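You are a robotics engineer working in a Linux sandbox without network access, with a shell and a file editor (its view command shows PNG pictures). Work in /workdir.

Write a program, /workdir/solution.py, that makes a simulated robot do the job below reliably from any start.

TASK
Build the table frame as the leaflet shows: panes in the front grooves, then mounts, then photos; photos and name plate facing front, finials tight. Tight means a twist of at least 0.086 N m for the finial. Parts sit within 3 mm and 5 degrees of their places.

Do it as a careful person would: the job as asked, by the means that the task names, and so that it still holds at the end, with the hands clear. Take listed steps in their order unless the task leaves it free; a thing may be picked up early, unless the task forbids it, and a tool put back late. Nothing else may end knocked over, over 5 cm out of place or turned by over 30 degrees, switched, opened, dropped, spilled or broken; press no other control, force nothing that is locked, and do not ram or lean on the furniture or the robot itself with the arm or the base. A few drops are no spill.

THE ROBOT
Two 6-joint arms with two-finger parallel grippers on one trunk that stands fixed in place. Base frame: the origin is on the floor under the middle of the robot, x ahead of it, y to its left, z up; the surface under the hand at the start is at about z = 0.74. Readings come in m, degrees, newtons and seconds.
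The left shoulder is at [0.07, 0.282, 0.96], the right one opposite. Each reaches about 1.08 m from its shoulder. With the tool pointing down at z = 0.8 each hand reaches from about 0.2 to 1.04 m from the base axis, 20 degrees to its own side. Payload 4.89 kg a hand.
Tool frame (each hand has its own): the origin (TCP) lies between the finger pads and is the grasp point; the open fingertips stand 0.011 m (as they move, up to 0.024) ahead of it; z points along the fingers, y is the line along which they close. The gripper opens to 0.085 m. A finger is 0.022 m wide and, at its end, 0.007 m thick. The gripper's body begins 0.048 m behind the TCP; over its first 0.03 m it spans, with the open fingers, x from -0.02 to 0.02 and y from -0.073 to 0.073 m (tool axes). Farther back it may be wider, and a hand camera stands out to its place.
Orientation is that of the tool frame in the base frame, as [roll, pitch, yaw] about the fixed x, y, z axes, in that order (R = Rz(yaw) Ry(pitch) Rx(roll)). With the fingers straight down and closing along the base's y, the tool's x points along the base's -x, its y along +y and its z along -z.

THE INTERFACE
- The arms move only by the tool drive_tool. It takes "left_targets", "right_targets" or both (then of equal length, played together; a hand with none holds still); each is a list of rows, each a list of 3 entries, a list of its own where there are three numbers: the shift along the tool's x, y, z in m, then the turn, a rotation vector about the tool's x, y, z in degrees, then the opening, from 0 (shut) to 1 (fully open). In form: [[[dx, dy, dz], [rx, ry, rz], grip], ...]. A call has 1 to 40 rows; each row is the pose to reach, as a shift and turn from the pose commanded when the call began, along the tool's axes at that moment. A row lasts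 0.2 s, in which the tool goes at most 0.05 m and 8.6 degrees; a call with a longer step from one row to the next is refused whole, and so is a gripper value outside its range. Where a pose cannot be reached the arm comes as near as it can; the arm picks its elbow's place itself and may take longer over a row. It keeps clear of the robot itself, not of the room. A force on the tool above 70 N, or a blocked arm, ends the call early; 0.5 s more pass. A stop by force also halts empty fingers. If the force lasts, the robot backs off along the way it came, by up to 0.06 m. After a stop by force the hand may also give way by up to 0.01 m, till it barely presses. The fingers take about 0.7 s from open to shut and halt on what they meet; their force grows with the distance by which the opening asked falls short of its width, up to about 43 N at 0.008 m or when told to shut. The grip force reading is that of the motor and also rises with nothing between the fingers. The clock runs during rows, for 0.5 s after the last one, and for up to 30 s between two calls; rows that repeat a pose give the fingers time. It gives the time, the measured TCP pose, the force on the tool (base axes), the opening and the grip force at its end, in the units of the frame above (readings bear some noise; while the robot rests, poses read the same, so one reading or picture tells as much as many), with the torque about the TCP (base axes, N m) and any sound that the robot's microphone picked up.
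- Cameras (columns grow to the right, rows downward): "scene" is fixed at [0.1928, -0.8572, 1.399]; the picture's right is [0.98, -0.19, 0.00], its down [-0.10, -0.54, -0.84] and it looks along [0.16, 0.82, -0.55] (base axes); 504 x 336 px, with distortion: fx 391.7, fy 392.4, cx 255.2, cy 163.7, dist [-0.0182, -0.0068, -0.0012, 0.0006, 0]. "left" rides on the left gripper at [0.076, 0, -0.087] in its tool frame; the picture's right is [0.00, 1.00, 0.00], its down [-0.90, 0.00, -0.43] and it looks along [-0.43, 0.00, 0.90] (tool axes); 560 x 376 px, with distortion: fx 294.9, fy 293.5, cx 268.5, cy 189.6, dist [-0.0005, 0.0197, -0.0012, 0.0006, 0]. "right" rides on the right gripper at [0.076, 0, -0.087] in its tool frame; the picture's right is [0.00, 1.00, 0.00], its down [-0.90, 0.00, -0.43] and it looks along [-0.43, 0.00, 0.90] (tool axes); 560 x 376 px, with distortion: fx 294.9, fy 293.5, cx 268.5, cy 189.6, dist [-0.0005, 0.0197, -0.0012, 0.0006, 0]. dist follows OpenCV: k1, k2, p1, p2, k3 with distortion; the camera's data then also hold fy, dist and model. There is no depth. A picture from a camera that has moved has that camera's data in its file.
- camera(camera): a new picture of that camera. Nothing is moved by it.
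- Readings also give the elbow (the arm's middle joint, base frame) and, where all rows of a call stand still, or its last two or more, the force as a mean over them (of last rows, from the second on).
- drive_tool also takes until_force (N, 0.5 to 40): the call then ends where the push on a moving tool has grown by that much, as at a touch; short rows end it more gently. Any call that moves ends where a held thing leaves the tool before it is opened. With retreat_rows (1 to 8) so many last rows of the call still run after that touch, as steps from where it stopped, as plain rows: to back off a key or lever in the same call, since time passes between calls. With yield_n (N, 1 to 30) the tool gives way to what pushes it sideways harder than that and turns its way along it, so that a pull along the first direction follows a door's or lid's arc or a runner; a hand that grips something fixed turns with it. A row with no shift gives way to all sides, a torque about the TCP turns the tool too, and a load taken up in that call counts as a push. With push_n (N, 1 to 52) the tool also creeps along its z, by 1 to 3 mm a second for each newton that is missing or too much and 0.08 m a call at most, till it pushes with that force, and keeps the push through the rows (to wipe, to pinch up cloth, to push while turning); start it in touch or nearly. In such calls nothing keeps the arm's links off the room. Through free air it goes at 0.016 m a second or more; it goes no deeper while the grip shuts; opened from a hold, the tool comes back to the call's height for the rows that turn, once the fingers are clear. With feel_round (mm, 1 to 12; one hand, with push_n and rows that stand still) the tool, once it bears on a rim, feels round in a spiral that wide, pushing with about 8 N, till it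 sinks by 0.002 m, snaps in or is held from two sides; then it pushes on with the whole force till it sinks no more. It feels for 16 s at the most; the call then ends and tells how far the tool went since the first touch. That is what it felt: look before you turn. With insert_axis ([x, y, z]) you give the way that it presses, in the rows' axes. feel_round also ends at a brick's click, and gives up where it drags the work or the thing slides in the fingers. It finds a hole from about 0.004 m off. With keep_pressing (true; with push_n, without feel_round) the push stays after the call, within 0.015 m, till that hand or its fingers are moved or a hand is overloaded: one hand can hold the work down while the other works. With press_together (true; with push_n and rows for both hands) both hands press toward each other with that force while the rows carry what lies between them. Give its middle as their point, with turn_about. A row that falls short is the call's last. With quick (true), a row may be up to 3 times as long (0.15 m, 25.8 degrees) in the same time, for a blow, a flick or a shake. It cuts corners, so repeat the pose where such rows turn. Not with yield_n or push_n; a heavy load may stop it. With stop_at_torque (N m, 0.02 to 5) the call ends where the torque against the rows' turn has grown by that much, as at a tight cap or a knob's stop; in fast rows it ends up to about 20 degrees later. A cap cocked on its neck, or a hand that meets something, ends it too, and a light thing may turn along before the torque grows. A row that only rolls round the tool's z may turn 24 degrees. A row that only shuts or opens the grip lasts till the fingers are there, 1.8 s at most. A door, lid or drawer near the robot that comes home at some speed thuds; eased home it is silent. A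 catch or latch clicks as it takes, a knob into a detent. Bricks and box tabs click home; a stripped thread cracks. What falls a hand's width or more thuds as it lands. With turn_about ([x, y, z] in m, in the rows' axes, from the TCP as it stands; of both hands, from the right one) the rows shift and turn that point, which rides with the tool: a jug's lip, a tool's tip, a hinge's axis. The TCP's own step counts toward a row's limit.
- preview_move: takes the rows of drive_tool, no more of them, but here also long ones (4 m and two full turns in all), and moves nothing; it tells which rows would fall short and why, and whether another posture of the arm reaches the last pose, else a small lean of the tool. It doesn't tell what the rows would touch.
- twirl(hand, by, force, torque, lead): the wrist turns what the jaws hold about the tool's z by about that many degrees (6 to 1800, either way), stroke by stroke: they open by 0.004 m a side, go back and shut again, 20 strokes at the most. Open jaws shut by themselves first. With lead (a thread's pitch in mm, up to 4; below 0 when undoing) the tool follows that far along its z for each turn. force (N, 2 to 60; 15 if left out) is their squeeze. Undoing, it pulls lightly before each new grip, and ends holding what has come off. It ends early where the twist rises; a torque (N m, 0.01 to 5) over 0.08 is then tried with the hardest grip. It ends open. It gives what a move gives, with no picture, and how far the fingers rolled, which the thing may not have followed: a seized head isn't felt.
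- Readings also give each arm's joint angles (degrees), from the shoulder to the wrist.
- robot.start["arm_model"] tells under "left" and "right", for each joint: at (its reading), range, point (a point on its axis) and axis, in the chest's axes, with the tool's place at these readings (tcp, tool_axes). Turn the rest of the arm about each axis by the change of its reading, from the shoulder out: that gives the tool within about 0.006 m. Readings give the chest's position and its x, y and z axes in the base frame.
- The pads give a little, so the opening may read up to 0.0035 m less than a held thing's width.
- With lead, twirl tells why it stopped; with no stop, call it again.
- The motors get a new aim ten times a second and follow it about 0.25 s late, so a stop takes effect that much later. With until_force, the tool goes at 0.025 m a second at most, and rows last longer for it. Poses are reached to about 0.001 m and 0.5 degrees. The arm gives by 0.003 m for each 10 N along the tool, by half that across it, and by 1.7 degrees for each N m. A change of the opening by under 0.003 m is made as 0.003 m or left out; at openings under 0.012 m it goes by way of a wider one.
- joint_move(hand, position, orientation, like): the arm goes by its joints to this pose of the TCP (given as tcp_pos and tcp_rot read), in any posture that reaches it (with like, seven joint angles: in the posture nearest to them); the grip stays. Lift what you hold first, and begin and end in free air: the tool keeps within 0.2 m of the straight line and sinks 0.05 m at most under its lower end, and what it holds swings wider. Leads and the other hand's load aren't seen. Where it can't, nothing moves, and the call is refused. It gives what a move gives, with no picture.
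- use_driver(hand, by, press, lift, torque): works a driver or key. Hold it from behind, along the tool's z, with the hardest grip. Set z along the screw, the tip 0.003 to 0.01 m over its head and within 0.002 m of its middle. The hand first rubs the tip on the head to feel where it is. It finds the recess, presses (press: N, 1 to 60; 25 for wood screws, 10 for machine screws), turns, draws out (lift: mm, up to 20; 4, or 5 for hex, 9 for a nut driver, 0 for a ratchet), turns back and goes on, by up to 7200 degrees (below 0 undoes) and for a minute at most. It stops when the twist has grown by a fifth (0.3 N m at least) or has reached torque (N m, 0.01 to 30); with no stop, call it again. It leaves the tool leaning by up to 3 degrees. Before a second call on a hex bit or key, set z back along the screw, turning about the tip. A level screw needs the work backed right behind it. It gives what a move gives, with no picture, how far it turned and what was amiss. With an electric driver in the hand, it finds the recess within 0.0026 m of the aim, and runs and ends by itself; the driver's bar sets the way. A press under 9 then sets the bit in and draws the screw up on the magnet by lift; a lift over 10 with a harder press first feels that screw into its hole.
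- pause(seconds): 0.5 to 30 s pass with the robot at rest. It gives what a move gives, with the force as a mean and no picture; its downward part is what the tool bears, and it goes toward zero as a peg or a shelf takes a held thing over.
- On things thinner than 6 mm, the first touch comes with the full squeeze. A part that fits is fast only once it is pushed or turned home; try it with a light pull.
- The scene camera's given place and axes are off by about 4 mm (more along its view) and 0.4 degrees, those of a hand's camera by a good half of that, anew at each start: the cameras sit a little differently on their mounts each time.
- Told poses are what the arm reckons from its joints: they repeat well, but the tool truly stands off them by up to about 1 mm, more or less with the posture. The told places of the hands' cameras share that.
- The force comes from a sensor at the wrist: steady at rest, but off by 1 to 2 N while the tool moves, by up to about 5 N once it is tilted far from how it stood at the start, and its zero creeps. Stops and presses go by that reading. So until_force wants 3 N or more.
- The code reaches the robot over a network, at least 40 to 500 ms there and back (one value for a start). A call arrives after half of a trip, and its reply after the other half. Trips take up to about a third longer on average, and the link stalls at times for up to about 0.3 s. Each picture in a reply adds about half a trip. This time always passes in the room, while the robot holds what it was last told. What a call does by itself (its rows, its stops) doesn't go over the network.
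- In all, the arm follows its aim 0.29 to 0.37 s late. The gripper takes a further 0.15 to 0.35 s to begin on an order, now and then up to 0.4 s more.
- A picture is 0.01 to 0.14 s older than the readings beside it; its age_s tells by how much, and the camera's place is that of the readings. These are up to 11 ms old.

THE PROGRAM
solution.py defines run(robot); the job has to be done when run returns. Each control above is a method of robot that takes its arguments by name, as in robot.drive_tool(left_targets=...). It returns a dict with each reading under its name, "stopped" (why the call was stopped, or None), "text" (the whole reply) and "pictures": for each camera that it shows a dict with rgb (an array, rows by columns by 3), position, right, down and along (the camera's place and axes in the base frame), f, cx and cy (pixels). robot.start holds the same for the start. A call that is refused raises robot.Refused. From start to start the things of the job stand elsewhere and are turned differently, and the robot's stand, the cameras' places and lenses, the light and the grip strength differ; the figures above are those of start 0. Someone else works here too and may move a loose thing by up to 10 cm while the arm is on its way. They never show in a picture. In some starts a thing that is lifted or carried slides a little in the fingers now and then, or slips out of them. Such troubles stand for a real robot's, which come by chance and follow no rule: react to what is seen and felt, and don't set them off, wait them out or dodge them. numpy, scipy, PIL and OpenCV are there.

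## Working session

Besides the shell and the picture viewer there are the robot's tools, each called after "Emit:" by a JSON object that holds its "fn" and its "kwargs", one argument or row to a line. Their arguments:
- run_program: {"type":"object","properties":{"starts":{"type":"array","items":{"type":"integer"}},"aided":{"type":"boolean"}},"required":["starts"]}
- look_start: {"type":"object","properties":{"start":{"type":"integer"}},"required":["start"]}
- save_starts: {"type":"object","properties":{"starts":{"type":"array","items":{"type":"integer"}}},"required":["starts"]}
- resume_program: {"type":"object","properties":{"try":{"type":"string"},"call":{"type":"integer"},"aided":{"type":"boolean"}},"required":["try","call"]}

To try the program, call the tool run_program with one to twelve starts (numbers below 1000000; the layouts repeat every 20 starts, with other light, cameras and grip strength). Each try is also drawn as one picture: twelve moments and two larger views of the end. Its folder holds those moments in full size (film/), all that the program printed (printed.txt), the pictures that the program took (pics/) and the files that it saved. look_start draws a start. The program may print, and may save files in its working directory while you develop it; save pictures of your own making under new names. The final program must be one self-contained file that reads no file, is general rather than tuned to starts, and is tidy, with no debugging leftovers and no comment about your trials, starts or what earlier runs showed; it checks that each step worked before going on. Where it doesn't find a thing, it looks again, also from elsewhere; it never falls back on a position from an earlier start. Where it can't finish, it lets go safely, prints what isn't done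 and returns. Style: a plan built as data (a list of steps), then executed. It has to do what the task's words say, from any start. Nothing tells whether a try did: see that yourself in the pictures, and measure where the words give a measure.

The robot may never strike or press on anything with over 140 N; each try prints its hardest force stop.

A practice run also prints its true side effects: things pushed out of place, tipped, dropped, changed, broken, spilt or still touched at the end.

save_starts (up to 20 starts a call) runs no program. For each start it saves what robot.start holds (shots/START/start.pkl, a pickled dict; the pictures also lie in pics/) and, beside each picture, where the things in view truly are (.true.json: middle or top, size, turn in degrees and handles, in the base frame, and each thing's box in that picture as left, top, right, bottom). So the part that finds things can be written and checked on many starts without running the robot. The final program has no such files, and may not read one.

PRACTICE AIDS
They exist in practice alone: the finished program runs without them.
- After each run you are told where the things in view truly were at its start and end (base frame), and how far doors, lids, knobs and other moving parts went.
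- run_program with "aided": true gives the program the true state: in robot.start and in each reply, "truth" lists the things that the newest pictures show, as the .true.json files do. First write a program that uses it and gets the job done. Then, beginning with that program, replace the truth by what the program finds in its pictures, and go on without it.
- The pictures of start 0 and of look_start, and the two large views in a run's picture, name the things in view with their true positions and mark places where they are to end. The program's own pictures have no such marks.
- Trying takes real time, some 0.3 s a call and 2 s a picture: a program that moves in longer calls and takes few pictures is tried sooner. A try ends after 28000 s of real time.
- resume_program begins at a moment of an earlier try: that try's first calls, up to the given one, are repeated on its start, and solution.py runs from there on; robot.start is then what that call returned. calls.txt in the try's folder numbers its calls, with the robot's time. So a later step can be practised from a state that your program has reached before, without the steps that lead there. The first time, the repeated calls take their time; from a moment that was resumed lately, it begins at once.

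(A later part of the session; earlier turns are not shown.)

```bash
cd /workdir && cat src/a_vision.py src/b_kit.py
```

```text
import contextlib
import copy
import functools
import itertools
from collections import namedtuple

import cv2
import numpy as np
from scipy import ndimage
from scipy.spatial import cKDTree
from scipy.spatial.distance import cdist
from scipy.spatial.transform import Rotation

MM = 0.001
DEG = np.pi / 180
EX, EY, EZ = np.eye(3)


# ---------------------------------------------------------------- geometry

def turn(axis, degrees):
    return Rotation.from_rotvec(np.multiply(axis, degrees * DEG)).as_matrix()


def rotvec(R):
    return Rotation.from_matrix(R).as_rotvec()


def unit(v):
    return v / np.maximum(np.linalg.norm(v, axis=-1, keepdims=True), 1e-12)


def angle_between(a, b):
    return np.arccos(np.clip(a @ b, -1, 1)) / DEG


def swing(a, b):
    """The shortest turn that takes the direction a to the direction b."""
    return turn(unit(np.cross(a, b)), angle_between(a, b))


def mm(*values):
    return np.array(values, float) * MM


class Pose:
    """A place p and an orientation R; a @ b chains two poses, a(points) maps points."""

    def __init__(self, p=(0, 0, 0), R=None):
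        self.p = np.array(p, float)
        self.R = np.eye(3) if R is None else np.array(R, float)

    def __matmul__(self, other):
        return Pose(self(other.p), self.R @ other.R)

    def __call__(self, points):
        return np.asarray(points, float) @ self.R.T + self.p

    def inverse(self):
        return Pose(-self.R.T @ self.p, self.R.T)

    def shifted(self, shift):
        return Pose(self.p + shift, self.R)

    def nudged(self, step):
        """Shifted and turned by six small numbers, given along its own axes."""
        return self @ Pose(step[:3], Rotation.from_rotvec(step[3:]).as_matrix())

    def step_to(self, other):
        relative = self.inverse() @ other
        return np.concatenate([relative.p, rotvec(relative.R)])

    def own_steps(self, steps):
        """Steps of the frame that this pose is given in, as steps along its own axes."""
        shifts = steps[:, :3] + Rotation.from_rotvec(steps[:, 3:]).apply(self.p) - self.p
        return np.c_[shifts @ self.R, steps[:, 3:] @ self.R]

    @property
    def yaw(self):
        return np.arctan2(self.R[1, 0], self.R[0, 0]) / DEG

    @property
    def tilt(self):
        return angle_between(self.R[:, 2], EZ)

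    def near(self, other, shift, angle):
        step = self.step_to(other)
        return np.linalg.norm(step[:3]) < shift * MM and np.linalg.norm(step[3:]) < angle * DEG


def spread(shift, angle):
    """Six standard deviations, from millimetres and degrees."""
    return np.concatenate([np.broadcast_to(shift, 3) * MM, np.broadcast_to(angle, 3) * DEG])


class Shape:
    """Points along the edges of a thing, and the blocks that it is made of (built in mm)."""

    def __init__(self, clear=False):
        self.clear = clear
        self.points = np.zeros((0, 3))
        self.tangents = np.zeros((0, 3))
        self.blocks = np.zeros((0, 2, 3))

    def add(self, points, tangents):
        self.points = np.vstack([self.points, points * MM])
        self.tangents = np.vstack([self.tangents, np.broadcast_to(tangents, points.shape)])
        return self

    def line(self, a, b, gap):
        a, b = np.array(a, float), np.array(b, float)
        count = max(1, round(np.linalg.norm(b - a) / gap))
        return self.add(a + np.outer((np.arange(count) + 0.5) / count, b - a), unit(b - a))

    def loop(self, corners, gap):
        for a, b in zip(corners, corners[1:] + corners[:1]):
            self.line(a, b, gap)
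        return self

    def rectangle(self, x, y, z, half_x, half_y, gap):
        signs = ((-1, -1), (1, -1), (1, 1), (-1, 1))
        return self.loop([(x + i * half_x, y + j * half_y, z) for i, j in signs], gap)

    def circle(self, centre, radius, count):
        angles = np.arange(count) * 2 * np.pi / count
        spokes = np.outer(np.cos(angles), EX) + np.outer(np.sin(angles), EY)
        return self.add(np.array(centre) + radius * spokes, np.cross(EZ, spokes))

    def prism(self, outline, low, high, gap, upright_gap):
        for z in (low, high):
            self.loop([(x, y, z) for x, y in outline], gap)
        for x, y in outline:
            self.line((x, y, low), (x, y, high), upright_gap)
        return self

    def block(self, low, high):
        self.blocks = np.concatenate([self.blocks, np.sort([low, high], axis=0)[None] * MM])
        return self

    def box(self, half_x, half_y, low, high, gap):
        outline = [(-half_x, -half_y), (half_x, -half_y), (half_x, half_y), (-half_x, half_y)]
        return self.prism(outline, low, high, gap, gap)

    def solid_box(self, half_x, half_y, low, high, gap):
        return self.box(half_x, half_y, low, high, gap).block((-half_x, -half_y, low), (half_x, half_y, high))

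    def bulk(self):
        """Points all over its surface."""
        faces = [self.points]
        for low, high in self.blocks:
            ticks = [np.linspace(a, b, int((b - a) / (5 * MM)) + 2) for a, b in zip(low, high)]
            points = np.stack(np.meshgrid(*ticks), axis=-1).reshape(-1, 3)
            faces.append(points[((points == low) | (points == high)).any(axis=1)])
        return np.vstack(faces)

    def distance(self, points):
        """From its blocks to the nearest of the points."""
        outside = np.maximum(self.blocks[:, :1] - points, points - self.blocks[:, 1:]).clip(0)
        return np.sqrt((outside * outside).sum(axis=-1).min(initial=1))

    def edges(self, eye):
        return self.points, self.tangents

    def hides(self, eye, points):
        """Which points lie behind a block as seen from eye (all in the shape's axes)."""
        if self.clear or not len(self.blocks):
            return np.zeros(len(points), bool)
        rays = points - eye
        rays[np.abs(rays) < 1e-9] = 1e-9
        shrunk = self.blocks + np.array([[0.03 * MM], [-0.03 * MM]])
        reach = (shrunk[:, :, None, :] - eye) / rays
        enter, leave = reach.min(axis=1).max(axis=2), reach.max(axis=1).min(axis=2)
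        return ((enter < leave) & (enter < 1) & (leave > 0)).any(axis=0)


class TurnedShape(Shape):
    """A solid of revolution about z from its profile [(z, radius), ...]; its only edge is its outline."""

    def __init__(self, profile):
        super().__init__()
        self.profile = np.array(profile, float) * MM
        corners = np.vstack([(self.profile[0, 0], 0), self.profile])
        slopes = np.arctan2(*np.diff(corners, axis=0).T[::-1])
        rings = []
        for i, (a, b) in enumerate(zip(corners[1:], corners[2:])):
            rings += [(*a, slope) for slope in np.arange(slopes[i], slopes[i + 1], -8 * DEG)]
            rings += [(*(a + t * (b - a)), slopes[i + 1]) for t in np.arange(0, 1, MM / np.linalg.norm(b - a))]
        z, radius, slope = np.array(rings).T[:, :, None, None]
        angles = np.arange(0, 360, 6) * DEG
        spokes = np.outer(np.cos(angles), EX) + np.outer(np.sin(angles), EY)
        self.skin = z * EZ + radius * spokes
        self.normals = np.cos(slope) * spokes - np.sin(slope) * EZ
        self.points = self.skin[::3, ::4].reshape(-1, 3)

    def edges(self, eye):
        facing = ((eye - self.skin) * self.normals).sum(axis=-1) > 0
        rim = facing != np.roll(facing, 1, axis=1)
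        rim[1:] |= facing[1:] != facing[:-1]
        points, normals = self.skin[rim], self.normals[rim]
        path = points + np.arange(1, 25, 2)[:, None, None] * MM * unit(eye - points)
        radius = np.interp(path[..., 2], *self.profile.T, left=0, right=0)
        free = (np.linalg.norm(path[..., :2], axis=-1) > radius - 0.3 * MM).all(axis=0)
        return points[free], unit(np.cross(normals, eye - points))[free]


class Body:
    def __init__(self, name, shape, pose):
        self.name, self.shape, self.pose = name, shape, pose

    @property
    def bulk(self):
        return self.pose(self.shape.bulk)


# ---------------------------------------------------------------- pictures

class Picture:
    """One picture of a hand camera. mount.pose corrects its told place, slack the arm's own error."""

    def __init__(self, data, mount, screens=()):
        axes = np.array([data["right"], data["down"], data["along"]], float).T
        self.told = Pose(data["position"], Rotation.from_matrix(axes).as_matrix())
        self.mount, self.screens = mount, list(screens)
        self.slack = Body("slack", None, Pose())
        self.focal = np.array([data["f"], data.get("fy", data["f"])])
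        self.centre = np.array([data["cx"], data["cy"]])
        self.dist = np.array(data.get("dist", np.zeros(5)), float)
        self.rgb = np.array(data["rgb"], np.uint8)
        self.size = np.array(self.rgb.shape[1::-1])

    def layers(self):
        """Its brightness and two tints."""
        red, green, blue = cv2.split(np.float32(self.rgb))
        light = 0.3 * red + 0.59 * green + 0.11 * blue
        tints = [cv2.GaussianBlur(t, (0, 0), 0.7) for t in (0.8 * (red - green), 0.5 * (blue - light))]
        return [cv2.GaussianBlur(light, (0, 0), 0.5), *tints]

    @functools.lru_cache(20)
    def splines(self):
        return [ndimage.spline_filter(layer, output=np.float32) for layer in self.layers()]

    @functools.lru_cache(14)
    def slopes(self, blur):
        """How steeply the blurred layers rise along the rows and along the columns."""
        layers, offsets = cv2.merge(self.layers()), np.arange(-7, 8)
        bell = cv2.getGaussianKernel(len(offsets), blur).ravel()
        ramp = bell * offsets / blur ** 2 * np.hypot(blur, 1)
        return cv2.sepFilter2D(layers, -1, ramp, bell), cv2.sepFilter2D(layers, -1, bell, ramp)

    @property
    def pose(self):
        return self.told @ self.mount.pose @ self.slack.pose

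    @property
    def drift(self):
        """What takes a told pose of the hand to its true one."""
        return self.pose @ (self.told @ self.mount.pose).inverse()

    def project(self, points):
        local = self.pose.inverse()(points)
        depth = np.maximum(local[..., 2], 1e-3)
        x, y = np.clip(local[..., 0] / depth, -3, 3), np.clip(local[..., 1] / depth, -3, 3)
        k1, k2, p1, p2, k3 = self.dist
        r = np.minimum(x * x + y * y, 2.0)
        gain = 1 + r * (k1 + r * (k2 + r * k3))
        bent = np.stack([x * gain + 2 * p1 * x * y + p2 * (r + 2 * x * x),
                         y * gain + 2 * p2 * x * y + p1 * (r + 2 * y * y)], axis=-1)
        return bent * self.focal + self.centre

    def segments(self):
        """Its straight edges, each as the two rays to its ends."""
        detector, found = cv2.createLineSegmentDetector(), [np.zeros((0, 1, 4))]
        light, *tints = self.layers()
        for layer in (light, *(2 * t + 128 for t in tints)):
            lines = detector.detect(layer.clip(0, 255).astype(np.uint8))[0]
            found += [] if lines is None else [lines]
        ends = np.vstack(found).reshape(-1, 2, 2)
        ends = ends[np.linalg.norm(ends[:, 1] - ends[:, 0], axis=1) > 15]
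        plain = cv2.undistortPoints(((ends - self.centre) / self.focal).reshape(-1, 1, 2), np.eye(3), self.dist)
        return unit(np.dstack([plain.reshape(-1, 2, 2), np.ones((len(ends), 2))]) @ self.pose.R.T)

    def inside(self, pixels, border=3):
        return ((pixels > border) & (pixels < self.size - 1 - border)).all(axis=-1)

    def sees(self, points, others=()):
        seen = self.inside(self.project(points))
        eye = self.pose.p
        for body in [*self.screens, *others]:
            back = body.pose.inverse()
            seen[seen] = ~body.shape.hides(back(eye), back(points[seen]))
        return seen

    def colours(self, points):
        pixels = np.clip(np.rint(self.project(points)).astype(int), 0, self.size - 1)
        return self.rgb[pixels[..., 1], pixels[..., 0]].astype(float)

    def edge_samples(self, body, others=()):
        """The body's edge points in view (own axes), with the picture's unit normals to the edges."""
        points, tangents = body.shape.edges(body.pose.inverse()(self.pose.p))
        seen = self.sees(body.pose(points), [body] + [b for b in others if b is not body])
        points, tangents = points[seen], tangents[seen]
        along = self.project(body.pose(points + MM * tangents)) - self.project(body.pose(points))
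        long_enough = np.linalg.norm(along, axis=1) > 0.15
        return points[long_enough], unit(along[long_enough])[:, ::-1] * (1, -1)

    def edge_strength(self, pixels, normals, blur):
        """From 0 to 1: how clearly an edge with these normals runs through these pixels (a table of them)."""
        by_x, by_y = (cv2.remap(slope, np.float32(pixels), None, cv2.INTER_LINEAR) for slope in self.slopes(blur))
        nx, ny = np.float32(normals[..., :1]), np.float32(normals[..., 1:])
        across = np.linalg.norm(by_x * nx + by_y * ny, axis=-1)
        along = np.linalg.norm(by_x * ny - by_y * nx, axis=-1)
        clear = np.maximum(across - along, 0)
        return clear / (clear + 5) * self.inside(pixels, 1)

    def nearest_edges(self, pixels, normals, reach):
        """How far along each normal the likeliest edge lies (pixels), and its strength from 0 to 1."""
        offsets = np.arange(-np.ceil(2 * reach) - 1.5, np.ceil(2 * reach) + 1.6, 0.5)
        tangents = normals[:, ::-1] * (1, -1)
        grid = (pixels[:, None, None] + offsets[None, :, None, None] * normals[:, None, None]
                + np.array([-1.0, 0.0, 1.0])[None, None, :, None] * tangents[:, None, None])
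        profiles = np.stack([ndimage.map_coordinates(s, [grid[..., 1], grid[..., 0]], prefilter=False,
                                                     mode="nearest").mean(axis=2) for s in self.splines()], -1)
        slope = np.linalg.norm(profiles[:, 2:] - profiles[:, :-2], axis=-1)
        before, here, after = slope[:, :-2], slope[:, 1:-1], slope[:, 2:]
        offsets = offsets[2:-2]
        merit = ((here >= before) & (here > after)) * here / (here + 10) * np.exp(-0.5 * (offsets / reach) ** 2)
        pick = np.arange(len(pixels)), merit.argmax(axis=1)
        a, b, c = before[pick], here[pick], after[pick]
        fraction = np.clip(0.5 * (a - c) / np.minimum(a - 2 * b + c, -1e-6), -0.5, 0.5)
        return offsets[pick[1]] + 0.5 * fraction, (merit[pick] > 0) * b * b / (b * b + 16)


def edge_scores(pictures, points, tangents, blur):
    """For each row of a table of edge points: how clearly these edges show in the pictures, from 0 to 1."""
    total, views = np.zeros(len(points)), np.zeros(len(points))
    tangents = np.broadcast_to(tangents, points.shape)
    for picture in pictures:
        seen = np.flatnonzero(picture.sees(points.mean(axis=1)))
        for rows in np.array_split(seen, points[seen].size // 200000 + 1) if len(seen) else []:
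            pixels = picture.project(points[rows])
            normals = unit(picture.project(points[rows] + MM * tangents[rows]) - pixels)[..., ::-1] * (1, -1)
            total[rows] += picture.edge_strength(pixels, normals, blur).mean(axis=1)
            views[rows] += picture.inside(pixels, 1).mean(axis=1)
    return total / (views + 0.5)


def line_scores(pictures, lines):
    spans = lines[:, 1:] - lines[:, :1]
    return edge_scores(pictures, lines[:, :1] + np.linspace(0.1, 0.9, 6)[:, None] * spans, unit(spans), 0.8)


def space_lines(pictures):
    """For each straight edge in the pictures, the line in space (two ends) that they agree on best."""
    segments, lines = [picture.segments() for picture in pictures], []
    for picture, own in zip(pictures, segments):
        eye, sources, guesses = picture.pose.p, [], []
        for other, theirs in zip(pictures, segments):
            normals, width = np.cross(theirs[:, 0], theirs[:, 1]), (theirs[:, 0] * theirs[:, 1]).sum(axis=1)
            depths = ((normals @ (other.pose.p - eye)) / (own @ normals.T + 1e-12)).transpose(0, 2, 1)
            mine, their = np.nonzero(((depths > 0.08) & (depths < 0.8)).all(axis=2))
            ends = eye + own[mine] * depths[mine, their, :, None]
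            toward = unit(ends.mean(axis=1, keepdims=True) - other.pose.p)
            overlap = ((toward * theirs[their]).sum(axis=-1) > width[their, None]).all(axis=1)
            sources.append(mine[overlap])
            guesses.append(ends[overlap])
        sources, guesses = np.concatenate(sources), np.vstack(guesses)
        order = np.argsort(-line_scores(pictures, guesses))
        lines.append(guesses[order[np.unique(sources[order], return_index=True)[1]]])
    return np.vstack(lines)


def search(body, pictures, steps, others=(), blur=1.0):
    """Move the body by that one of the steps (rows of six, own axes) where its edges show best."""
    turns = Rotation.from_rotvec(steps[:, 3:]).as_matrix()
    score, count = np.zeros(len(steps)), 0
    for picture in pictures:
        points, normals = picture.edge_samples(body, others)
        if not len(points):
            continue
        stride = len(points) // 250 + 1
        for part in np.array_split(np.arange(len(steps)), len(steps) // 300 + 1):
            moved = points[::stride] @ turns[part].transpose(0, 2, 1) + steps[part, None, :3]
            strength = picture.edge_strength(picture.project(body.pose(moved)), normals[::stride], blur)
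            score[part] += stride * strength.sum(axis=1)
        count += len(points)
    if count:
        body.pose = body.pose.nudged(steps[score.argmax()])
    return score.max() / max(count, 1)


def grid(**ranges):
    """All steps within +-reach at the given spacing: x, y, z in mm and roll, pitch, yaw in degrees."""
    axes = []
    for name, scale in zip(("x", "y", "z", "roll", "pitch", "yaw"), spread(1, 1)):
        reach, spacing = ranges.get(name, (0, 1))
        count = round(reach / spacing)
        axes.append(np.arange(-count, count + 1) * spacing * scale)
    return np.array(list(itertools.product(*axes)))


def fit(pictures, bodies, free, others=(), reaches=(2.5, 1.8, 1.2, 0.9, 0.8)):
    """Lay the bodies' edges on those in the pictures by robust least squares.

    free maps whatever may move (bodies, camera mounts, slacks) to its six standard deviations.
    Returns for each body the share of its edge points in view that found an edge."""
    column = {body: 6 * i for i, body in enumerate(free)}
    start = {body: body.pose for body in free}
    prior = np.concatenate(list(free.values())) ** -2.0
    share = {}
    for reach in reaches:
        matrix = np.diag(prior)
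        vector = -prior * np.concatenate([start[body].step_to(body.pose) for body in free])
        tally = {body: np.zeros(2) for body in bodies}
        for picture, body in itertools.product(pictures, bodies):
            points, normals = picture.edge_samples(body, [*bodies, *others])
            if not len(points):
                continue
            world = body.pose(points)
            offset, strength = picture.nearest_edges(picture.project(world), normals, reach)
            tally[body] += (strength * (np.abs(offset) < 0.9)).sum(), len(points)
            weight = strength / (1 + (offset / (0.6 * reach)) ** 2) ** 2 / 0.6 ** 2
            local = picture.pose.inverse()(world)
            pull = normals * picture.focal / local[:, 2:]
            pull = np.c_[pull, -(pull * local[:, :2]).sum(axis=1) / local[:, 2]]
            own = pull @ picture.pose.R.T @ body.pose.R
            by_camera = -np.c_[pull, np.cross(local, pull)]
            rows = np.zeros((len(points), len(prior)))
            for mover, block in ((body, np.c_[own, np.cross(points, own)]),
                                 (picture.mount, by_camera), (picture.slack, by_camera)):
                if mover in column:
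                    rows[:, column[mover]:column[mover] + 6] = block
            matrix += rows.T @ (rows * weight[:, None])
            vector += rows.T @ (weight * offset)
        steps = np.linalg.solve(matrix, vector)
        for body, first in column.items():
            body.pose = body.pose.nudged(steps[first:first + 6])
        share = {body: found / max(total, 20) for body, (found, total) in tally.items()}
    return share


def settle(body, pictures, freedom, others, searches):
    """Fit a body where it is thought to be. Each of the searches (steps, margin) counts only if it
    fits better by its margin, since close edges are easily taken for one another."""
    start, tried = body.pose, []
    for steps, margin in [(grid(), 0), *searches]:
        body.pose = start
        search(body, pictures, steps, others, blur=0.8)
        share = fit(pictures, [body], {body: freedom}, others, reaches=(1.2, 0.9, 0.8))[body]
        tried.append((share - margin, share, body.pose))
    _, share, body.pose = max(tried, key=lambda result: result[0])
    return share


# ---------------------------------------------------------------- the kit (mm; x to the back, y to the left)

BASE_HEIGHT = 30
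POST_PITCH, POST_DEPTH, POST_HEIGHT, TENON, STUD = 101.2, 22.4, 128, 20, 18
GROOVE_PITCH = 6.6
SHEET_WIDTH, SHEET_HEIGHT, BORDER = 88.9, 127, 14
RAIL_WIDTH, RAIL_LENGTH, RAIL_HEIGHT = 26, 336, 12
SLOT_X, SLOT_DEPTH, SLOT_LEAN, PLATE_WIDTH, PLATE_HEIGHT = -28, 9, 9, 70, 30
FINIAL_WIDTH, FINIAL_WAIST, FINIAL_HEIGHT = 21, 15.7, 26
POST_Y = [POST_PITCH * (1.5 - i) for i in range(4)]


def base_shape():
    """Origin in the middle of the top face."""
    shape = Shape().rectangle(0, 0, 0, 40, 180, 5).block((-40, -180, -BASE_HEIGHT), (40, 180, 0))
    for y in POST_Y:
        shape.rectangle(0, y, 0, 6.55, 6.55, 1.7)
    return shape.rectangle(SLOT_X, 0, 0, 1.65, 35.6, 4)


def post_shape(double):
    """Origin at the shoulder above the tenon. An end post has its grooves toward -y."""
    half = POST_DEPTH / 2
    walls = [-half] + [GROOVE_PITCH * i + side for i in (-1, 0, 1) for side in (-2, 2)] + [half]
    comb = [(-half, -10)]
    for a, b in zip(walls[1:-1:2], walls[2::2]):
        comb += [(a, -10), (a, -5), (b, -5), (b, -10)]
    comb.append((half, -10))
    back = [(-x, -y) for x, y in comb] if double else [(half, 10), (-half, 10)]
    shape = Shape().prism(comb + back, 0, POST_HEIGHT, 1.6, 6.5)
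    for a, b in zip(walls[::2], walls[1::2]):
        shape.block((a, -10, 0), (b, 10, POST_HEIGHT))
    shape.block((-half, -5, 0), (half, 5 if double else 10, POST_HEIGHT))
    shape.solid_box(6, 6, -TENON, 0, 2)
    return shape.block((-3, -3, POST_HEIGHT), (3, 3, POST_HEIGHT + STUD))


def photo_shape():
    return Shape().solid_box(1.45, SHEET_WIDTH / 2, 0, SHEET_HEIGHT, 2.5)


def pane_shape():
    return Shape(clear=True).solid_box(1.4, SHEET_WIDTH / 2, 0, SHEET_HEIGHT, 2.5)


def mount_shape():
    half, top, border = SHEET_WIDTH / 2, SHEET_HEIGHT, BORDER
    shape = Shape().box(1.4, half, 0, top, 2.5)
    for x in (-1.4, 1.4):
        shape.loop([(x, border - half, border), (x, half - border, border),
                    (x, half - border, top - border), (x, border - half, top - border)], 4)
    for side in (-1, 1):
        shape.block((-1.4, side * half, 0), (1.4, side * (half - border), top))
    return shape.block((-1.4, -half, 0), (1.4, half, border)).block((-1.4, -half, top - border), (1.4, half, top))


def rail_shape():
    shape = Shape().solid_box(RAIL_WIDTH / 2, RAIL_LENGTH / 2, 0, RAIL_HEIGHT, 4)
    for y in POST_Y:
        shape.circle((0, y, RAIL_HEIGHT), 3.8, 20)
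    return shape


def plate_shape():
    return Shape().solid_box(1, PLATE_WIDTH / 2, 0, PLATE_HEIGHT, 1.5)


def finial_shape():
    """Origin in the middle of the waist, where it is widest."""
    profile = [(0, 7.6), (8, 7.6), (12, 10.5), (19.4, 10.5), (24, 6.5), (FINIAL_HEIGHT, 0)]
    return TurnedShape([(z - FINIAL_WAIST, radius) for z, radius in profile])


SHAPES = {"end post": post_shape(False), "double post": post_shape(True), "hill photo": photo_shape(),
          "boat photo": photo_shape(), "sunset photo": photo_shape(), "mount": mount_shape(), "pane": pane_shape(),
          "rail": rail_shape(), "name plate": plate_shape(), "finial": finial_shape()}
SIZES = {kind: (POST_DEPTH, 20, POST_HEIGHT) if kind.endswith("post") else (2.6, SHEET_WIDTH, SHEET_HEIGHT) for kind in SHAPES}
SIZES.update({"rail": (RAIL_WIDTH, RAIL_LENGTH, RAIL_HEIGHT), "name plate": (2, PLATE_WIDTH, PLATE_HEIGHT),
              "finial": (FINIAL_WIDTH, FINIAL_WIDTH, 0)})


def ways_round(kind):
    """The poses, in a part's own axes, in which it fills much the same box."""
    middle = Pose(mm(0, 0, SIZES[kind][2] / 2))
    yaws = (0, 180, 90, 270) if kind.endswith("post") else (0, 180)
    return [middle @ Pose(R=turn(EZ, yaw) @ turn(EX, roll)) @ middle.inverse() for roll in (0, 180) for yaw in yaws]


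class Part(Body):
    """A part of the kit; home is where it was found. One that has fallen is astray and may lie in any way."""

    def __init__(self, kind, pose):
        super().__init__(kind, SHAPES[kind], pose)
        self.home, self.astray = pose, False

    @property
    def middle(self):
        return self.pose(mm(0, 0, SIZES[self.name][2] / 2))

    def encloses(self, point):
        return (np.abs((point - self.middle) @ self.pose.R) < mm(*SIZES[self.name]) / 2 + 1.5 * MM).all()


def jig_shape():
    """The stops round the two ends of the base."""
    shape = Shape()
    for side in (-1, 1):
        shape.block((-48, 146 * side, -BASE_HEIGHT), (48, 174 * side, -10))
        shape.block((-34, 180 * side, -BASE_HEIGHT), (34, 188 * side, -10))
    return shape


def holder_shape(kind):
    """What a post, a sheet or the plate stands in, in that part's axes."""
    if kind.endswith("post"):
        return Shape().block((-16, -16, -TENON), (16, 16, -2))
    inner, outer, height = (15, 33, 8) if kind == "name plate" else (22, 45, 18)
    return Shape().block((-10, inner, 0), (10, outer, height)).block((-10, -inner, 0), (10, -outer, height))


def outline_shape(half_x, half_y, low, high):
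    """The few edges by which an upright thing is first looked for."""
    shape = Shape().rectangle(0, 0, high, half_x, half_y, half_y / 4)
    for x, y in itertools.product((-half_x, half_x), (-half_y, half_y)):
        shape.line((x, y, low), (x, y, high), (high - low) / 5)
    return shape


# ---------------------------------------------------------------- the gripper (mm, tool axes)

FULL_OPENING = 85
CAMERA = Pose(mm(75.6, 0, -86.55), turn(EY, -25.5) @ turn(EZ, 90))


def fingertip(opening):
    """How far the fingertips stand ahead of the TCP: they swing forward as they shut."""
    return np.sqrt(57 ** 2 - (opening / 2 - 3.5) ** 2) - 31.5 - 1.4 * (1 - opening / FULL_OPENING) + 0.9


def gripper_shape(opening):
    """What the gripper may hide in a picture."""
    tip, half = fingertip(opening), opening / 2
    shape = Shape().block((-38, -43, -300), (38, 43, -62)).block((60, -22, -125), (95, 22, -98))
    for side in (-1, 1):
        shape.block((-12, side * (half - 0.3), tip + 1), (12, side * (half + 15), tip - 40))
        shape.block((-20, side * half, tip - 36), (20, side * (half + 35), -90))
        shape.block((-12, side * half, tip - 45), (12, side * 75, -90))
    return shape


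@functools.lru_cache
def hand_shape(opening):
    """The room that the gripper and its camera take up."""
    tip, half = fingertip(opening), opening / 2
    shape = Shape().block((-38, -45, -130), (38, 45, -62)).block((38, -24, -125), (98, 24, -72))
    for side in (-1, 1):
        shape.block((-11, side * half, tip - 8), (11, side * (half + 7.5), tip))
        shape.block((-11, side * half, tip - 20), (11, side * (half + 12), tip - 8))
        shape.block((-14, side * half, tip - 38), (14, side * (half + 16), tip - 20))
        shape.block((-20, side * min(half, 8), -60), (20, side * min(half + 32, 73), tip - 38))
        shape.block((-20, 0, -75), (20, side * max(half + 32, 60), -45))
        shape.block((-20, 0, -100), (20, side * (64 + 0.22 * half), -62))
    return shape


def open_pads_shape():
    """The edges of the open fingers that their own camera sees."""
    shape = Shape()
    for side in (-1, 1):
        for x, y in ((11.2, 43.96), (11.2, 49.03), (-10.85, 42.6)):
            shape.line((x, side * y, -24), (x, side * y, 6), 2)
        shape.line((-7, side * 42.6, 10.9), (7, side * 42.6, 10.9), 2)
        shape.line((11.2, side * 45, -26.7), (11.2, side * 48.6, -26.7), 1)
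    return shape
```

```bash
cd /workdir && cat src/c_arm.py src/d_find.py
```

```text
# ---------------------------------------------------------------- the arms

SHOULDER = mm(60, 420, 960)
UPPER_ARM, FOREARM, WRIST_OFFSET, WRIST_LINK, HAND_LENGTH, LINK_RADIUS = mm(425, 392, 130, 100, 242, 62)
TWIST_LIMIT, CROSSING_LIMIT = 168, 250 * MM

Posture = namedtuple("Posture", "links twist span in_reach")


class Trouble(Exception):
    """A step did not work out."""


class Missing(Exception):
    """A part cannot be found or reached, so trying again is of no use."""


def pointing(yaw=0.0, lean=0.0):
    """Fingers down, the camera looking along yaw; lean tips the fingers forward, away from the camera."""
    return turn(EZ, yaw) @ np.diag([-1.0, 1.0, -1.0]) @ turn(EY, -lean)


def backed(hand, distance):
    """The hand drawn back along its fingers by so many millimetres."""
    return hand @ Pose(mm(0, 0, -distance))


class Arm:
    """One arm and its load: held is the load's pose in the hand, drift the arm's own error where it is now."""

    def __init__(self, cell, name):
        self.cell, self.name = cell, name
        self.side = 1 if name == "left" else -1
        self.mount = Body("mount", None, Pose())
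        self.aim = self.tool
        self.opening = FULL_OPENING
        self.load, self.held, self.drift, self.least_width = None, None, Pose(), 0.0

    def reading(self, key):
        return np.array(self.cell.readings[f"{self.name}_{key}"], float)

    @property
    def other(self):
        return self.cell.arms[-self.side]

    @property
    def tool(self):
        angles = self.reading("tcp_rot")
        return Pose(self.reading("tcp_pos"), Rotation.from_euler("xyz", angles, degrees=True).as_matrix())

    @property
    def width(self):
        return float(self.reading("gripper_width")) / MM

    @property
    def gripper(self):
        return Body("gripper", gripper_shape(self.width), self.tool)

    def hand_for(self, pose):
        """The pose of the hand that puts its load at this pose."""
        return self.drift.inverse() @ pose @ self.held.inverse()

    @property
    def load_pose(self):
        return self.drift @ self.tool @ self.held

    def azimuth(self, wrist):
        """The direction of the arm's plane with the wrist at this place."""
        x, y = wrist[0] - SHOULDER[0], wrist[1] - SHOULDER[1] * self.side
        return (np.arctan2(y, x) + self.side * np.arcsin(min(WRIST_OFFSET / np.hypot(x, y), 1))) / DEG

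    def posture(self, hand):
        """Points along the forearm and wrist, and the angle of the last joint, at this pose of the hand."""
        wrist = hand.p - HAND_LENGTH * hand.R[:, 2]
        normal = turn(EZ, self.azimuth(wrist))[:, 1]
        outward = unit(np.cross(hand.R[:, 2], normal))
        bend = wrist - WRIST_LINK * outward
        end, shoulder = bend + self.side * WRIST_OFFSET * normal, SHOULDER * (1, self.side, 1)
        span = np.linalg.norm(end - shoulder)
        along = (UPPER_ARM ** 2 - FOREARM ** 2 + span ** 2) / (2 * span)
        up = np.sqrt(max(UPPER_ARM ** 2 - along ** 2, 0))
        elbow = shoulder + (along * (end - shoulder) + up * np.cross(end - shoulder, normal)) / span
        chain = [(elbow + end) / 2, end, bend, wrist, (wrist + hand.p) / 2]
        twist = np.arctan2(-outward @ hand.R[:, 1], -outward @ hand.R[:, 0]) / DEG
        in_reach = (0.16 < span < 0.8 and abs(twist) < TWIST_LIMIT and abs(hand.R[:, 2] @ normal) < 0.93
                    and max(-self.side * point[1] for point in (wrist, hand.p)) < CROSSING_LIMIT)
        return Posture(np.linspace(chain[:-1], chain[1:], 4).reshape(-1, 3), twist, span, in_reach)

    def drawn_in(self, hand):
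        """The pose, moved toward the shoulder as far as the arm's length needs."""
        inward = unit((SHOULDER * (1, self.side, 1) - hand.p) * (1, 1, 0))
        poses = (hand.shifted(inward * distance * MM) for distance in range(0, 300, 10))
        return next((pose for pose in poses if self.posture(pose).span < 0.8), hand)

    def room(self, hand, opening, obstacles, floor):
        """How far (mm) hand and arm stay from the obstacles and the floor's level; below 0 if out of reach."""
        shape, (links, _, _, in_reach) = hand_shape(opening), self.posture(hand)
        middles, halves = shape.blocks.mean(axis=1), np.ptp(shape.blocks, axis=1) / 2
        lowest = min((hand(middles)[:, 2] - halves @ np.abs(hand.R[2])).min(), links[:, 2].min() - LINK_RADIUS)
        if lowest < floor or not in_reach:
            return -1.0
        close = obstacles.data[obstacles.query_ball_point(hand(mm(20, 0, -55)), 0.125)]
        by_links = obstacles.query(links, distance_upper_bound=0.1)[0].min() - LINK_RADIUS
        return min(shape.distance(hand.inverse()(close)), lowest - floor, by_links) / MM

    def call(self, control, **arguments):
        reply = self.cell.readings = getattr(self.cell.robot, control)(**arguments)
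        if self.load and self.opening == 0 and self.width < self.least_width:
            part = self.load
            self.cell.lose(part, self.load_pose)
            raise Trouble(f"the {part.name} slipped out of the fingers")
        return reply

    def rows(self, poses):
        steps = [self.aim.step_to(pose) for pose in poses]
        return {f"{self.name}_targets": [[s[:3].tolist(), (s[3:] / DEG).tolist(), self.opening / FULL_OPENING]
                                         for s in steps]}

    def drive(self, poses, **options):
        """Run through these poses, one a row. Returns why it stopped early, or None."""
        for first in range(0, len(poses), 40):
            batch = poses[first:first + 40]
            reply = self.call("drive_tool", **self.rows(batch), **options)
            if reply["stopped"] or "out of reach" in reply["text"]:
                self.aim = self.tool
                return reply["stopped"] or "out of reach"
            self.aim = batch[-1]
        return None

    def move(self, *targets, step=40, **options):
        """Straight lines through the targets, at most step millimetres a row."""
        poses, last = [], self.aim
        for target in targets:
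            change = last.step_to(target)
            rows = int(max(np.linalg.norm(change[:3]) / (step * MM), np.linalg.norm(change[3:]) / (8 * DEG))) + 1
            poses += [last.nudged(change * (i + 1) / rows) for i in range(rows)]
            last = target
        return self.drive(poses + [last], **options)

    def shift(self, x=0.0, y=0.0, z=0.0, **options):
        return self.move(self.aim.shifted(mm(x, y, z)), **options)

    def grip(self, opening):
        self.opening = opening
        return self.drive([self.aim] * 2)

    def route(self, target, height):
        """Up to the height, across and down. Wide turns are made fingers down, so the wrist stays off its stop."""
        ends = [self.tool, target]
        top = max(height, *(pose.p[2] for pose in ends))
        first, last = (Pose([*pose.p[:2], top], pose.R) for pose in ends)
        twists = [self.posture(pose).twist for pose in (first, last)]
        stations = int(max(np.ptp(twists), np.linalg.norm(first.step_to(last)[3:]) / DEG) / 110)
        ways = [first] if top - ends[0].p[2] > 2 * MM else []
        for *place, twist in np.linspace([*first.p, twists[0]], [*last.p, twists[1]], stations + 2)[1:-1]:
            ways.append(Pose(place, pointing(self.azimuth(place) + twist)))
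        ways += [last] if top - target.p[2] > 2 * MM else []
        return [self.drawn_in(pose) for pose in ways] + [target]

    def go(self, target, height=0.0):
        """Move in free air."""
        self.aim = self.tool
        stopped = self.move(*self.route(target, height))
        if self.tool.near(target, 25, 5) and not self.tool.near(target, 3, 1.5):
            self.aim = self.tool
            stopped = self.move(target)
        if not self.tool.near(target, 5, 2):
            raise Trouble(f"the {self.name} arm did not get where it was sent ({stopped or 'it fell short'})")

    def look(self):
        data = self.cell.robot.camera(camera=self.name)["pictures"][self.name]
        picture = Picture(data, self.mount, [self.gripper, self.other.gripper])
        picture.told.p = self.tool.p + picture.told.R @ CAMERA.R.T @ CAMERA.p
        return picture


# ---------------------------------------------------------------- finding things

def level_grid(x_range, y_range, z, spacing):
    xs, ys = (np.arange(low, high, spacing * MM) for low, high in (x_range, y_range))
    return np.stack(np.broadcast_arrays(xs[:, None], ys[None, :], z), axis=-1)


def tint(colours, first, second):
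    """By what share of the brightness one colour channel (0 red, 1 green, 2 blue) exceeds another."""
    return (colours[..., first] - colours[..., second]) / (colours.sum(axis=-1) + 10)


def find_board(pictures, width, length, z, others=()):
    """The pose at which a dark red board of this size (mm), with its top near z, stands out best."""
    spacing, rim = 2, 12
    points = level_grid((0.1, 0.9), (-0.6, 0.6), z, spacing)
    total, views = np.zeros(points.shape[:2], np.float32), np.zeros(points.shape[:2], np.float32)
    for picture in pictures:
        seen = picture.sees(points.reshape(-1, 3), others).reshape(views.shape)
        total += seen * np.clip(tint(picture.colours(points), 0, 1), 0, 0.1)
        views += seen
    red = np.where(views > 0, total / np.maximum(views, 1), 0.05).astype(np.float32)
    reach = round((length / 2 + 2 * rim) / spacing)
    offsets = np.stack(np.mgrid[-reach:reach + 1, -reach:reach + 1], axis=-1) * spacing
    best = (-1, None)
    for yaw in np.arange(-45, 45.1, 1.5):
        beyond = (np.abs(offsets @ turn(EZ, yaw)[:2, :2]) - (width / 2, length / 2)).max(axis=-1)
        inside, ring = beyond < 0, (beyond > 0) & (beyond < rim)
        score = cv2.filter2D(red, -1, (inside / inside.sum() - ring / ring.sum()).astype(np.float32))
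        if score.max() > best[0]:
            best = score.max(), Pose(points[np.unravel_index(score.argmax(), score.shape)], turn(EZ, yaw))
    return best[1] if best[0] > 0.03 else None


def calibrate(bodies, pictures):
    """Fit the camera mounts to the open fingers in the pictures and to the bodies, seen from several sides."""
    free = {body: spread([3, 3, 3 if body.name == "base" else 0.7], [0.001, 0.001, 1]) for body in bodies}
    for picture in pictures:
        picture.slack.pose = Pose()
        free.update({picture.mount: spread(3, 0.4), picture.slack: spread(0.4, 0.04)})
    views, fingers = [], []
    for i, picture in enumerate({picture.mount: picture for picture in pictures}.values()):
        aside = Pose((0, 10 * i, 10))
        view, pads = copy.copy(picture), Body("pads", open_pads_shape(), aside)
        view.told, view.screens, view.slack = aside @ CAMERA, [], Body("slack", None, Pose())
        search(pads, [view], grid(x=(6, 0.5), y=(6, 0.5), z=(7, 1)))
        view.mount.pose = view.mount.pose.shifted(CAMERA.R.T @ (aside.p - pads.pose.p))
        pads.pose, free[pads] = aside, spread(0.15, [0.001, 0.001, 0.3])
        views.append(view)
        fingers.append(pads)
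    search(bodies[0], pictures, grid(x=(6, 1.5), y=(6, 1.5), z=(9, 3), yaw=(1, 0.5)), blur=1.5)
    reaches = (3.5, 2.5, 1.8, 1.2, 0.9, 0.8) if len(bodies) == 1 else (1.2, 0.9, 0.8)
    return fit(pictures + views, bodies + fingers, free, reaches=reaches)[bodies[0]]


def scan(shape, pictures, spots, R, blur=1.6):
    """For each of the spots, how clearly the shape's edges show if it stands there."""
    points = spots.reshape(-1, 1, 3) + shape.points @ R.T
    return edge_scores(pictures, points, shape.tangents @ R.T, blur).reshape(spots.shape[:-1])


def peaks(score, spots, apart, least):
    """The spots of the local maxima above least, best first; apart is their least distance in cells."""
    found = (score == ndimage.maximum_filter(score, 2 * np.array(apart) + 1)) & (score > least)
    return spots[found][np.argsort(-score[found])]


def refine(body, pictures, others=(), reach=4, yaw=6):
    """Settle an upright thing on its edges nearby. Returns the share of them that was found."""
    search(body, pictures, grid(x=(reach, 1), y=(reach, 1), yaw=(yaw, yaw / 4)), others, blur=1.3)
    search(body, pictures, grid(x=(2, 0.4), y=(1.5, 0.75), yaw=(0.4 * yaw, yaw / 10)), others, blur=0.8)
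    return fit(pictures, [body], {body: spread([2, 2, 0.2], [0.01, 0.01, 2])}, others, reaches=(1.2, 0.9, 0.8))[body]


def colour_at(pictures, body, points):
    """The median colour of these points of a body (mm, its own axes) over all views of them."""
    world = body.pose(np.array(points, float) * MM)
    seen = np.vstack([picture.colours(world)[picture.sees(world, [body])] for picture in pictures])
    return np.median(seen, axis=0) if len(seen) else np.ones(3)


def is_brass(colours):
    return (tint(colours, 1, 2) > 0.17) & (tint(colours, 0, 1) < 0.17)


def lacks_brass(pictures, part):
    """Whether this is meant to be the plate but has the wrong colour; its empty holder shows much the same edges."""
    face = [(x, y, z) for x in (-1, 1) for y in range(-30, 31, 6) for z in (12, 26)]
    return part.name == "name plate" and tint(colour_at(pictures, part, face), 1, 2) < 0.11


def sheet_kind(pictures, sheet):
    """Which sheet this is, by its top edge and by what its front shows; a mount shows nothing of its own."""
    across = (-30, -24, -18, -12, 12, 18, 24, 30)
    edge, sky, ground = (colour_at(pictures, sheet, [(x, y, z) for y in across for z in heights])
                         for x, heights in ((0, [SHEET_HEIGHT]), (-1.5, [118, 122]), (-1.5, [25, 40, 55])))
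    tests = {"boat photo": tint(sky, 2, 0) > 0.15,
             "sunset photo": tint(sky, 0, 1) > 0.17,
             "pane": tint(edge, 1, 0) > 0.04,
             "hill photo": min(tint(ground, 1, 0), tint(ground, 1, 2)) > 0.075}
    return next((kind for kind, passed in tests.items() if passed), "mount")


def find_sheets(pictures, spots, R):
    found = []
    score = scan(outline_shape(1.4, SHEET_WIDTH / 2, 25, SHEET_HEIGHT), pictures, spots, R)
    for spot in peaks(score, spots, (8, 20), 0.3)[:12]:
        sheet = Body("sheet", photo_shape(), Pose(spot, R))
        refine(sheet, pictures)
        sheet = Part(sheet_kind(pictures, sheet), sheet.pose)
        found.append((refine(sheet, pictures, reach=2, yaw=3), sheet))
    return [(share, sheet) for share, sheet in found if share > (0.52 if sheet.name == "mount" else 0.4)]


def find_posts(pictures, spots, R):
    found = []
    score = scan(outline_shape(POST_DEPTH / 2, 10, 35, TENON + POST_HEIGHT), pictures, spots, R)
    for spot in peaks(score, spots, (8, 8), 0.3)[:6]:
        post = Body("post", post_shape(True), Pose(spot + mm(0, 0, TENON), R))
        refine(post, pictures)
        post.shape = Shape()
        if not is_brass(colour_at(pictures, post, [(0, 0, POST_HEIGHT + z) for z in (6, 10, 14)])):
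            continue
        right, web, left = (colour_at(pictures, post, [(x * GROOVE_PITCH, y, POST_HEIGHT) for x in (-1, 1)]).sum()
                            for y in (-7.5, 0, 7.5))
        kind = "double post" if max(left, right) < 0.72 * web else "end post"
        facing = turn(EZ, 180 if kind == "end post" and left < right else 0)
        post = Part(kind, post.pose @ Pose(R=facing))
        found.append((refine(post, pictures), post))
    return found


def find_rail(pictures, level, others):
    pose = find_board(pictures, RAIL_WIDTH, RAIL_LENGTH, level + RAIL_HEIGHT * MM, others)
    if pose is None:
        return []
    rail = Part("rail", pose.shifted(mm(0, 0, -RAIL_HEIGHT)))
    search(rail, pictures, grid(x=(4, 1), y=(14, 1), yaw=(1.5, 0.5)), others, blur=1.5)
    share = refine(rail, pictures, others, yaw=2)
    return [(share, rail)] if share > 0.5 else []


def find_plate(pictures, spots, R):
    found = []
    score = scan(outline_shape(1, PLATE_WIDTH / 2, 15, PLATE_HEIGHT), pictures, spots, R, blur=1.2)
    for spot in peaks(score, spots, (8, 14), 0.2)[:8]:
        plate = Part("name plate", Pose(spot, R))
        share = refine(plate, pictures)
        if share > 0.5 and not lacks_brass(pictures, plate):
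            found.append((share, plate))
    return found


def settle_finial(pictures, spot):
    """A finial on the level of this spot: on its foot, on its head, or lying in whichever direction fits best."""
    poses = [Pose(spot + mm(0, 0, FINIAL_WAIST)), Pose(spot + mm(0, 0, FINIAL_HEIGHT - FINIAL_WAIST), turn(EY, 180))]
    poses += [Pose(spot + mm(0, 0, FINIAL_WIDTH / 2), turn(EZ, yaw) @ turn(EY, 90)) for yaw in range(0, 360, 20)]
    tried = []
    for pose in poses:
        finial = Part("finial", pose)
        shifts = grid(x=(7, 1), y=(7, 1))
        shifts[:, :3] = shifts[:, :3] @ pose.R
        tried.append((search(finial, pictures, shifts), finial))
    settled = []
    for _, finial in [*tried[:2], max(tried[2:], key=lambda pair: pair[0])]:
        lying = abs(finial.pose.R[2, 2]) < 0.5
        freedom = spread([0.3, 2, 2], [10, 0.01, 0.01]) if lying else spread([2, 2, 0.3], 0.01)
        settled.append((fit(pictures, [finial], {finial: freedom}, reaches=(2, 1.5, 1.2, 0.9, 0.8))[finial], finial))
    return max(settled, key=lambda pair: pair[0])


def find_finials(pictures, spots, others=()):
    brass, views = np.zeros(spots.shape[:-1]), np.zeros(spots.shape[:-1])
    middles = spots + mm(0, 0, 13)
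    for picture in pictures:
        seen = picture.sees(middles.reshape(-1, 3), others).reshape(views.shape)
        brass += seen * is_brass(picture.colours(middles))
        views += seen
    score = ndimage.gaussian_filter(brass / np.maximum(views, 3), 2)
    found = [settle_finial(pictures, spot) for spot in peaks(score, spots, (5, 5), 0.66)[:8]]
    return distinct([(share, finial) for share, finial in found if share > 0.42])


def distinct(found):
    """Of finds at the same place, the best."""
    kept = []
    for share, part in sorted(found, key=lambda pair: -pair[0]):
        if all(np.linalg.norm((part.pose.p - other.pose.p)[:2]) > 15 * MM for _, other in kept):
            kept.append((share, part))
    return kept


# ---------------------------------------------------------------- finding a part that may lie in any way

def new_lines(pictures, earlier, low, high, known):
    """The edges between the corners low and high that neither the earlier pictures nor known bodies account for."""
    lines = space_lines(pictures)
    lines = lines[((lines > low) & (lines < high)).all(axis=(1, 2))]
    merits = line_scores(pictures, lines) - np.maximum(line_scores(earlier, lines), 0.15)
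    accounted = cKDTree(np.vstack([body.bulk for body in known]))
    kept, covered = [], np.full((1, 3), np.inf)
    for line in lines[np.argsort(-merits)[:(merits > 0.1).sum()]]:
        points = np.linspace(*line, int(np.linalg.norm(line[1] - line[0]) / (2 * MM)) + 2)
        new = (accounted.query(points)[0] > 3 * MM) & (cdist(points, covered).min(axis=1) > 2 * MM)
        if len(points) > 10 and new.mean() > 0.5:
            kept.append(line)
            covered = np.vstack([covered, points])
    return kept


def box_outline(size):
    half = size / MM / 2
    return Shape().box(half[0], half[1], -half[2], half[2], half.max() / 3)


def boxes_on_line(pictures, line, size):
    """Poses (with scores) of a box of this size (m; origin in its middle) that has one edge on the line.

    The box is first rolled about the line, by the edges parallel to it, and then slid along it."""
    length, found = np.linalg.norm(line[1] - line[0]), []
    outline = box_outline(size)
    for axis, (start, end) in itertools.product(np.flatnonzero(size > max(length - 6 * MM, 28 * MM)), (line, line[::-1])):
        own, along = np.eye(3)[axis], unit(end - start)
        corner = size * (1 - own) / 2
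        angles = np.arange(0, 2 * np.pi, min(1.2 * MM / np.linalg.norm(corner), 0.1))
        turns = Rotation.from_rotvec(np.outer(angles, along)).as_matrix() @ swing(own, along)
        parallel = outline.points[np.abs(outline.tangents[:, axis]) > 0.5] * (1 + own * (length / size[axis] - 1))
        score = edge_scores(pictures, (start + end) / 2 + (parallel + corner) @ turns.transpose(0, 2, 1), along, 1.2)
        slack = max(size[axis] - length, 0) / 2 + 3 * MM
        for R in peaks(score, turns, 3, 0.15)[:3]:
            spots = (start + end) / 2 + R @ corner + np.outer(np.arange(-slack, slack, 2 * MM), along)
            slid = scan(outline, pictures, spots, R, 1.2)
            found.append((slid.max(), Pose(spots[slid.argmax()], R)))
    return found


def likeness(pictures, part):
    """How well the pictures agree with the way round that a part is taken to lie: by its print, else by its edges."""
    if part.name.endswith("photo"):
        light, dark = ([(-1.5, y, z) for y in range(-36, 37, 8) for z in heights] for heights in ((95, 105, 115), (12, 22, 32)))
    elif part.name == "name plate":
        light, dark = ([(-1.1, y, z) for y in range(-28, 29) for z in heights] for heights in ((8.5, 25.5), (19, 21)))
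    else:
        return fit(pictures, [part], {part: spread(0.7, 0.5)}, reaches=(1.2, 0.8))[part]
    levels = []
    for points in (light, dark):
        world = part.pose(mm(*points))
        seen = np.vstack([picture.colours(world)[picture.sees(world, [part])] for picture in pictures])
        if len(seen) < 15:
            return 0.0
        levels.append(seen.mean() + 5)
    return np.log(levels[0] / levels[1])


def misfits(kind):
    """The searches for a part that may sit wrongly in its seat: too high or, the plate, leaning in its slot."""
    leaning = Pose(mm(0, 0, -SLOT_DEPTH / 2)).own_steps(grid(pitch=(SLOT_LEAN, SLOT_LEAN)))
    return [(grid(z=(24, 0.5)), 0.05)] + [(leaning, 0.03)] * (kind == "name plate")


def levelled(part, levels):
    """A thin part that seems to lie nearly flat on one of these levels does so; its tilt is hard to see."""
    thickness, middle = SIZES[part.name][0] * MM, part.middle
    for level in levels:
        if thickness < 4 * MM and np.abs(part.bulk[:, 2] - level - thickness / 2).max() < 5.5 * MM:
            part.pose = Pose(R=swing(part.pose.R[:, 0] * np.sign(part.pose.R[2, 0]), EZ) @ part.pose.R)
            part.pose = part.pose.shifted((*middle[:2], level + thickness / 2) - part.middle)
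    return part


def locate(kind, pictures, earlier, low, high, known):
    """A part of this kind that lies between the corners low and high and did not earlier, or None."""
    size, middle = mm(*SIZES[kind]), Pose(mm(0, 0, SIZES[kind][2] / 2))
    lines = new_lines(pictures, earlier, low, high, known)[:80]
    boxes = [box for line in lines for box in boxes_on_line(pictures, line, size)]
    outline, tried, found = box_outline(size), [], []
    for _, box in sorted(boxes, key=lambda pair: -pair[0]):
        too_low = box(outline.points)[:, 2].min() < low[2]
        taken = any(body.encloses(box.p) for body in known if isinstance(body, Part))
        if len(tried) == 12 or too_low or taken or any(np.linalg.norm(box.p - place) < 4 * MM for place in tried):
            continue
        tried.append(box.p)
        for way in ways_round(kind) if kind.endswith("post") else [Pose()]:
            part = Part(kind, box @ middle.inverse() @ way)
            share = fit(pictures, [part], {part: spread(3, 3)}, known, reaches=(2.5, 1.5, 1, 0.8))[part]
            points, tangents = (part.pose @ middle)(outline.points)[None], outline.tangents @ part.pose.R.T
            now, before = (edge_scores(views, points, tangents, 1.2)[0] for views in (pictures, earlier))
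            found += [] if lacks_brass(pictures, part) else [(share + now - before, part)]
    score, part = max(found, key=lambda pair: pair[0], default=(0, None))
    print("  locate", kind, len(lines), np.round(sorted(f[0] for f in found)[::-1][:6], 2), part and pp(part.pose))  #D
    return part if score > 0.95 else None
```

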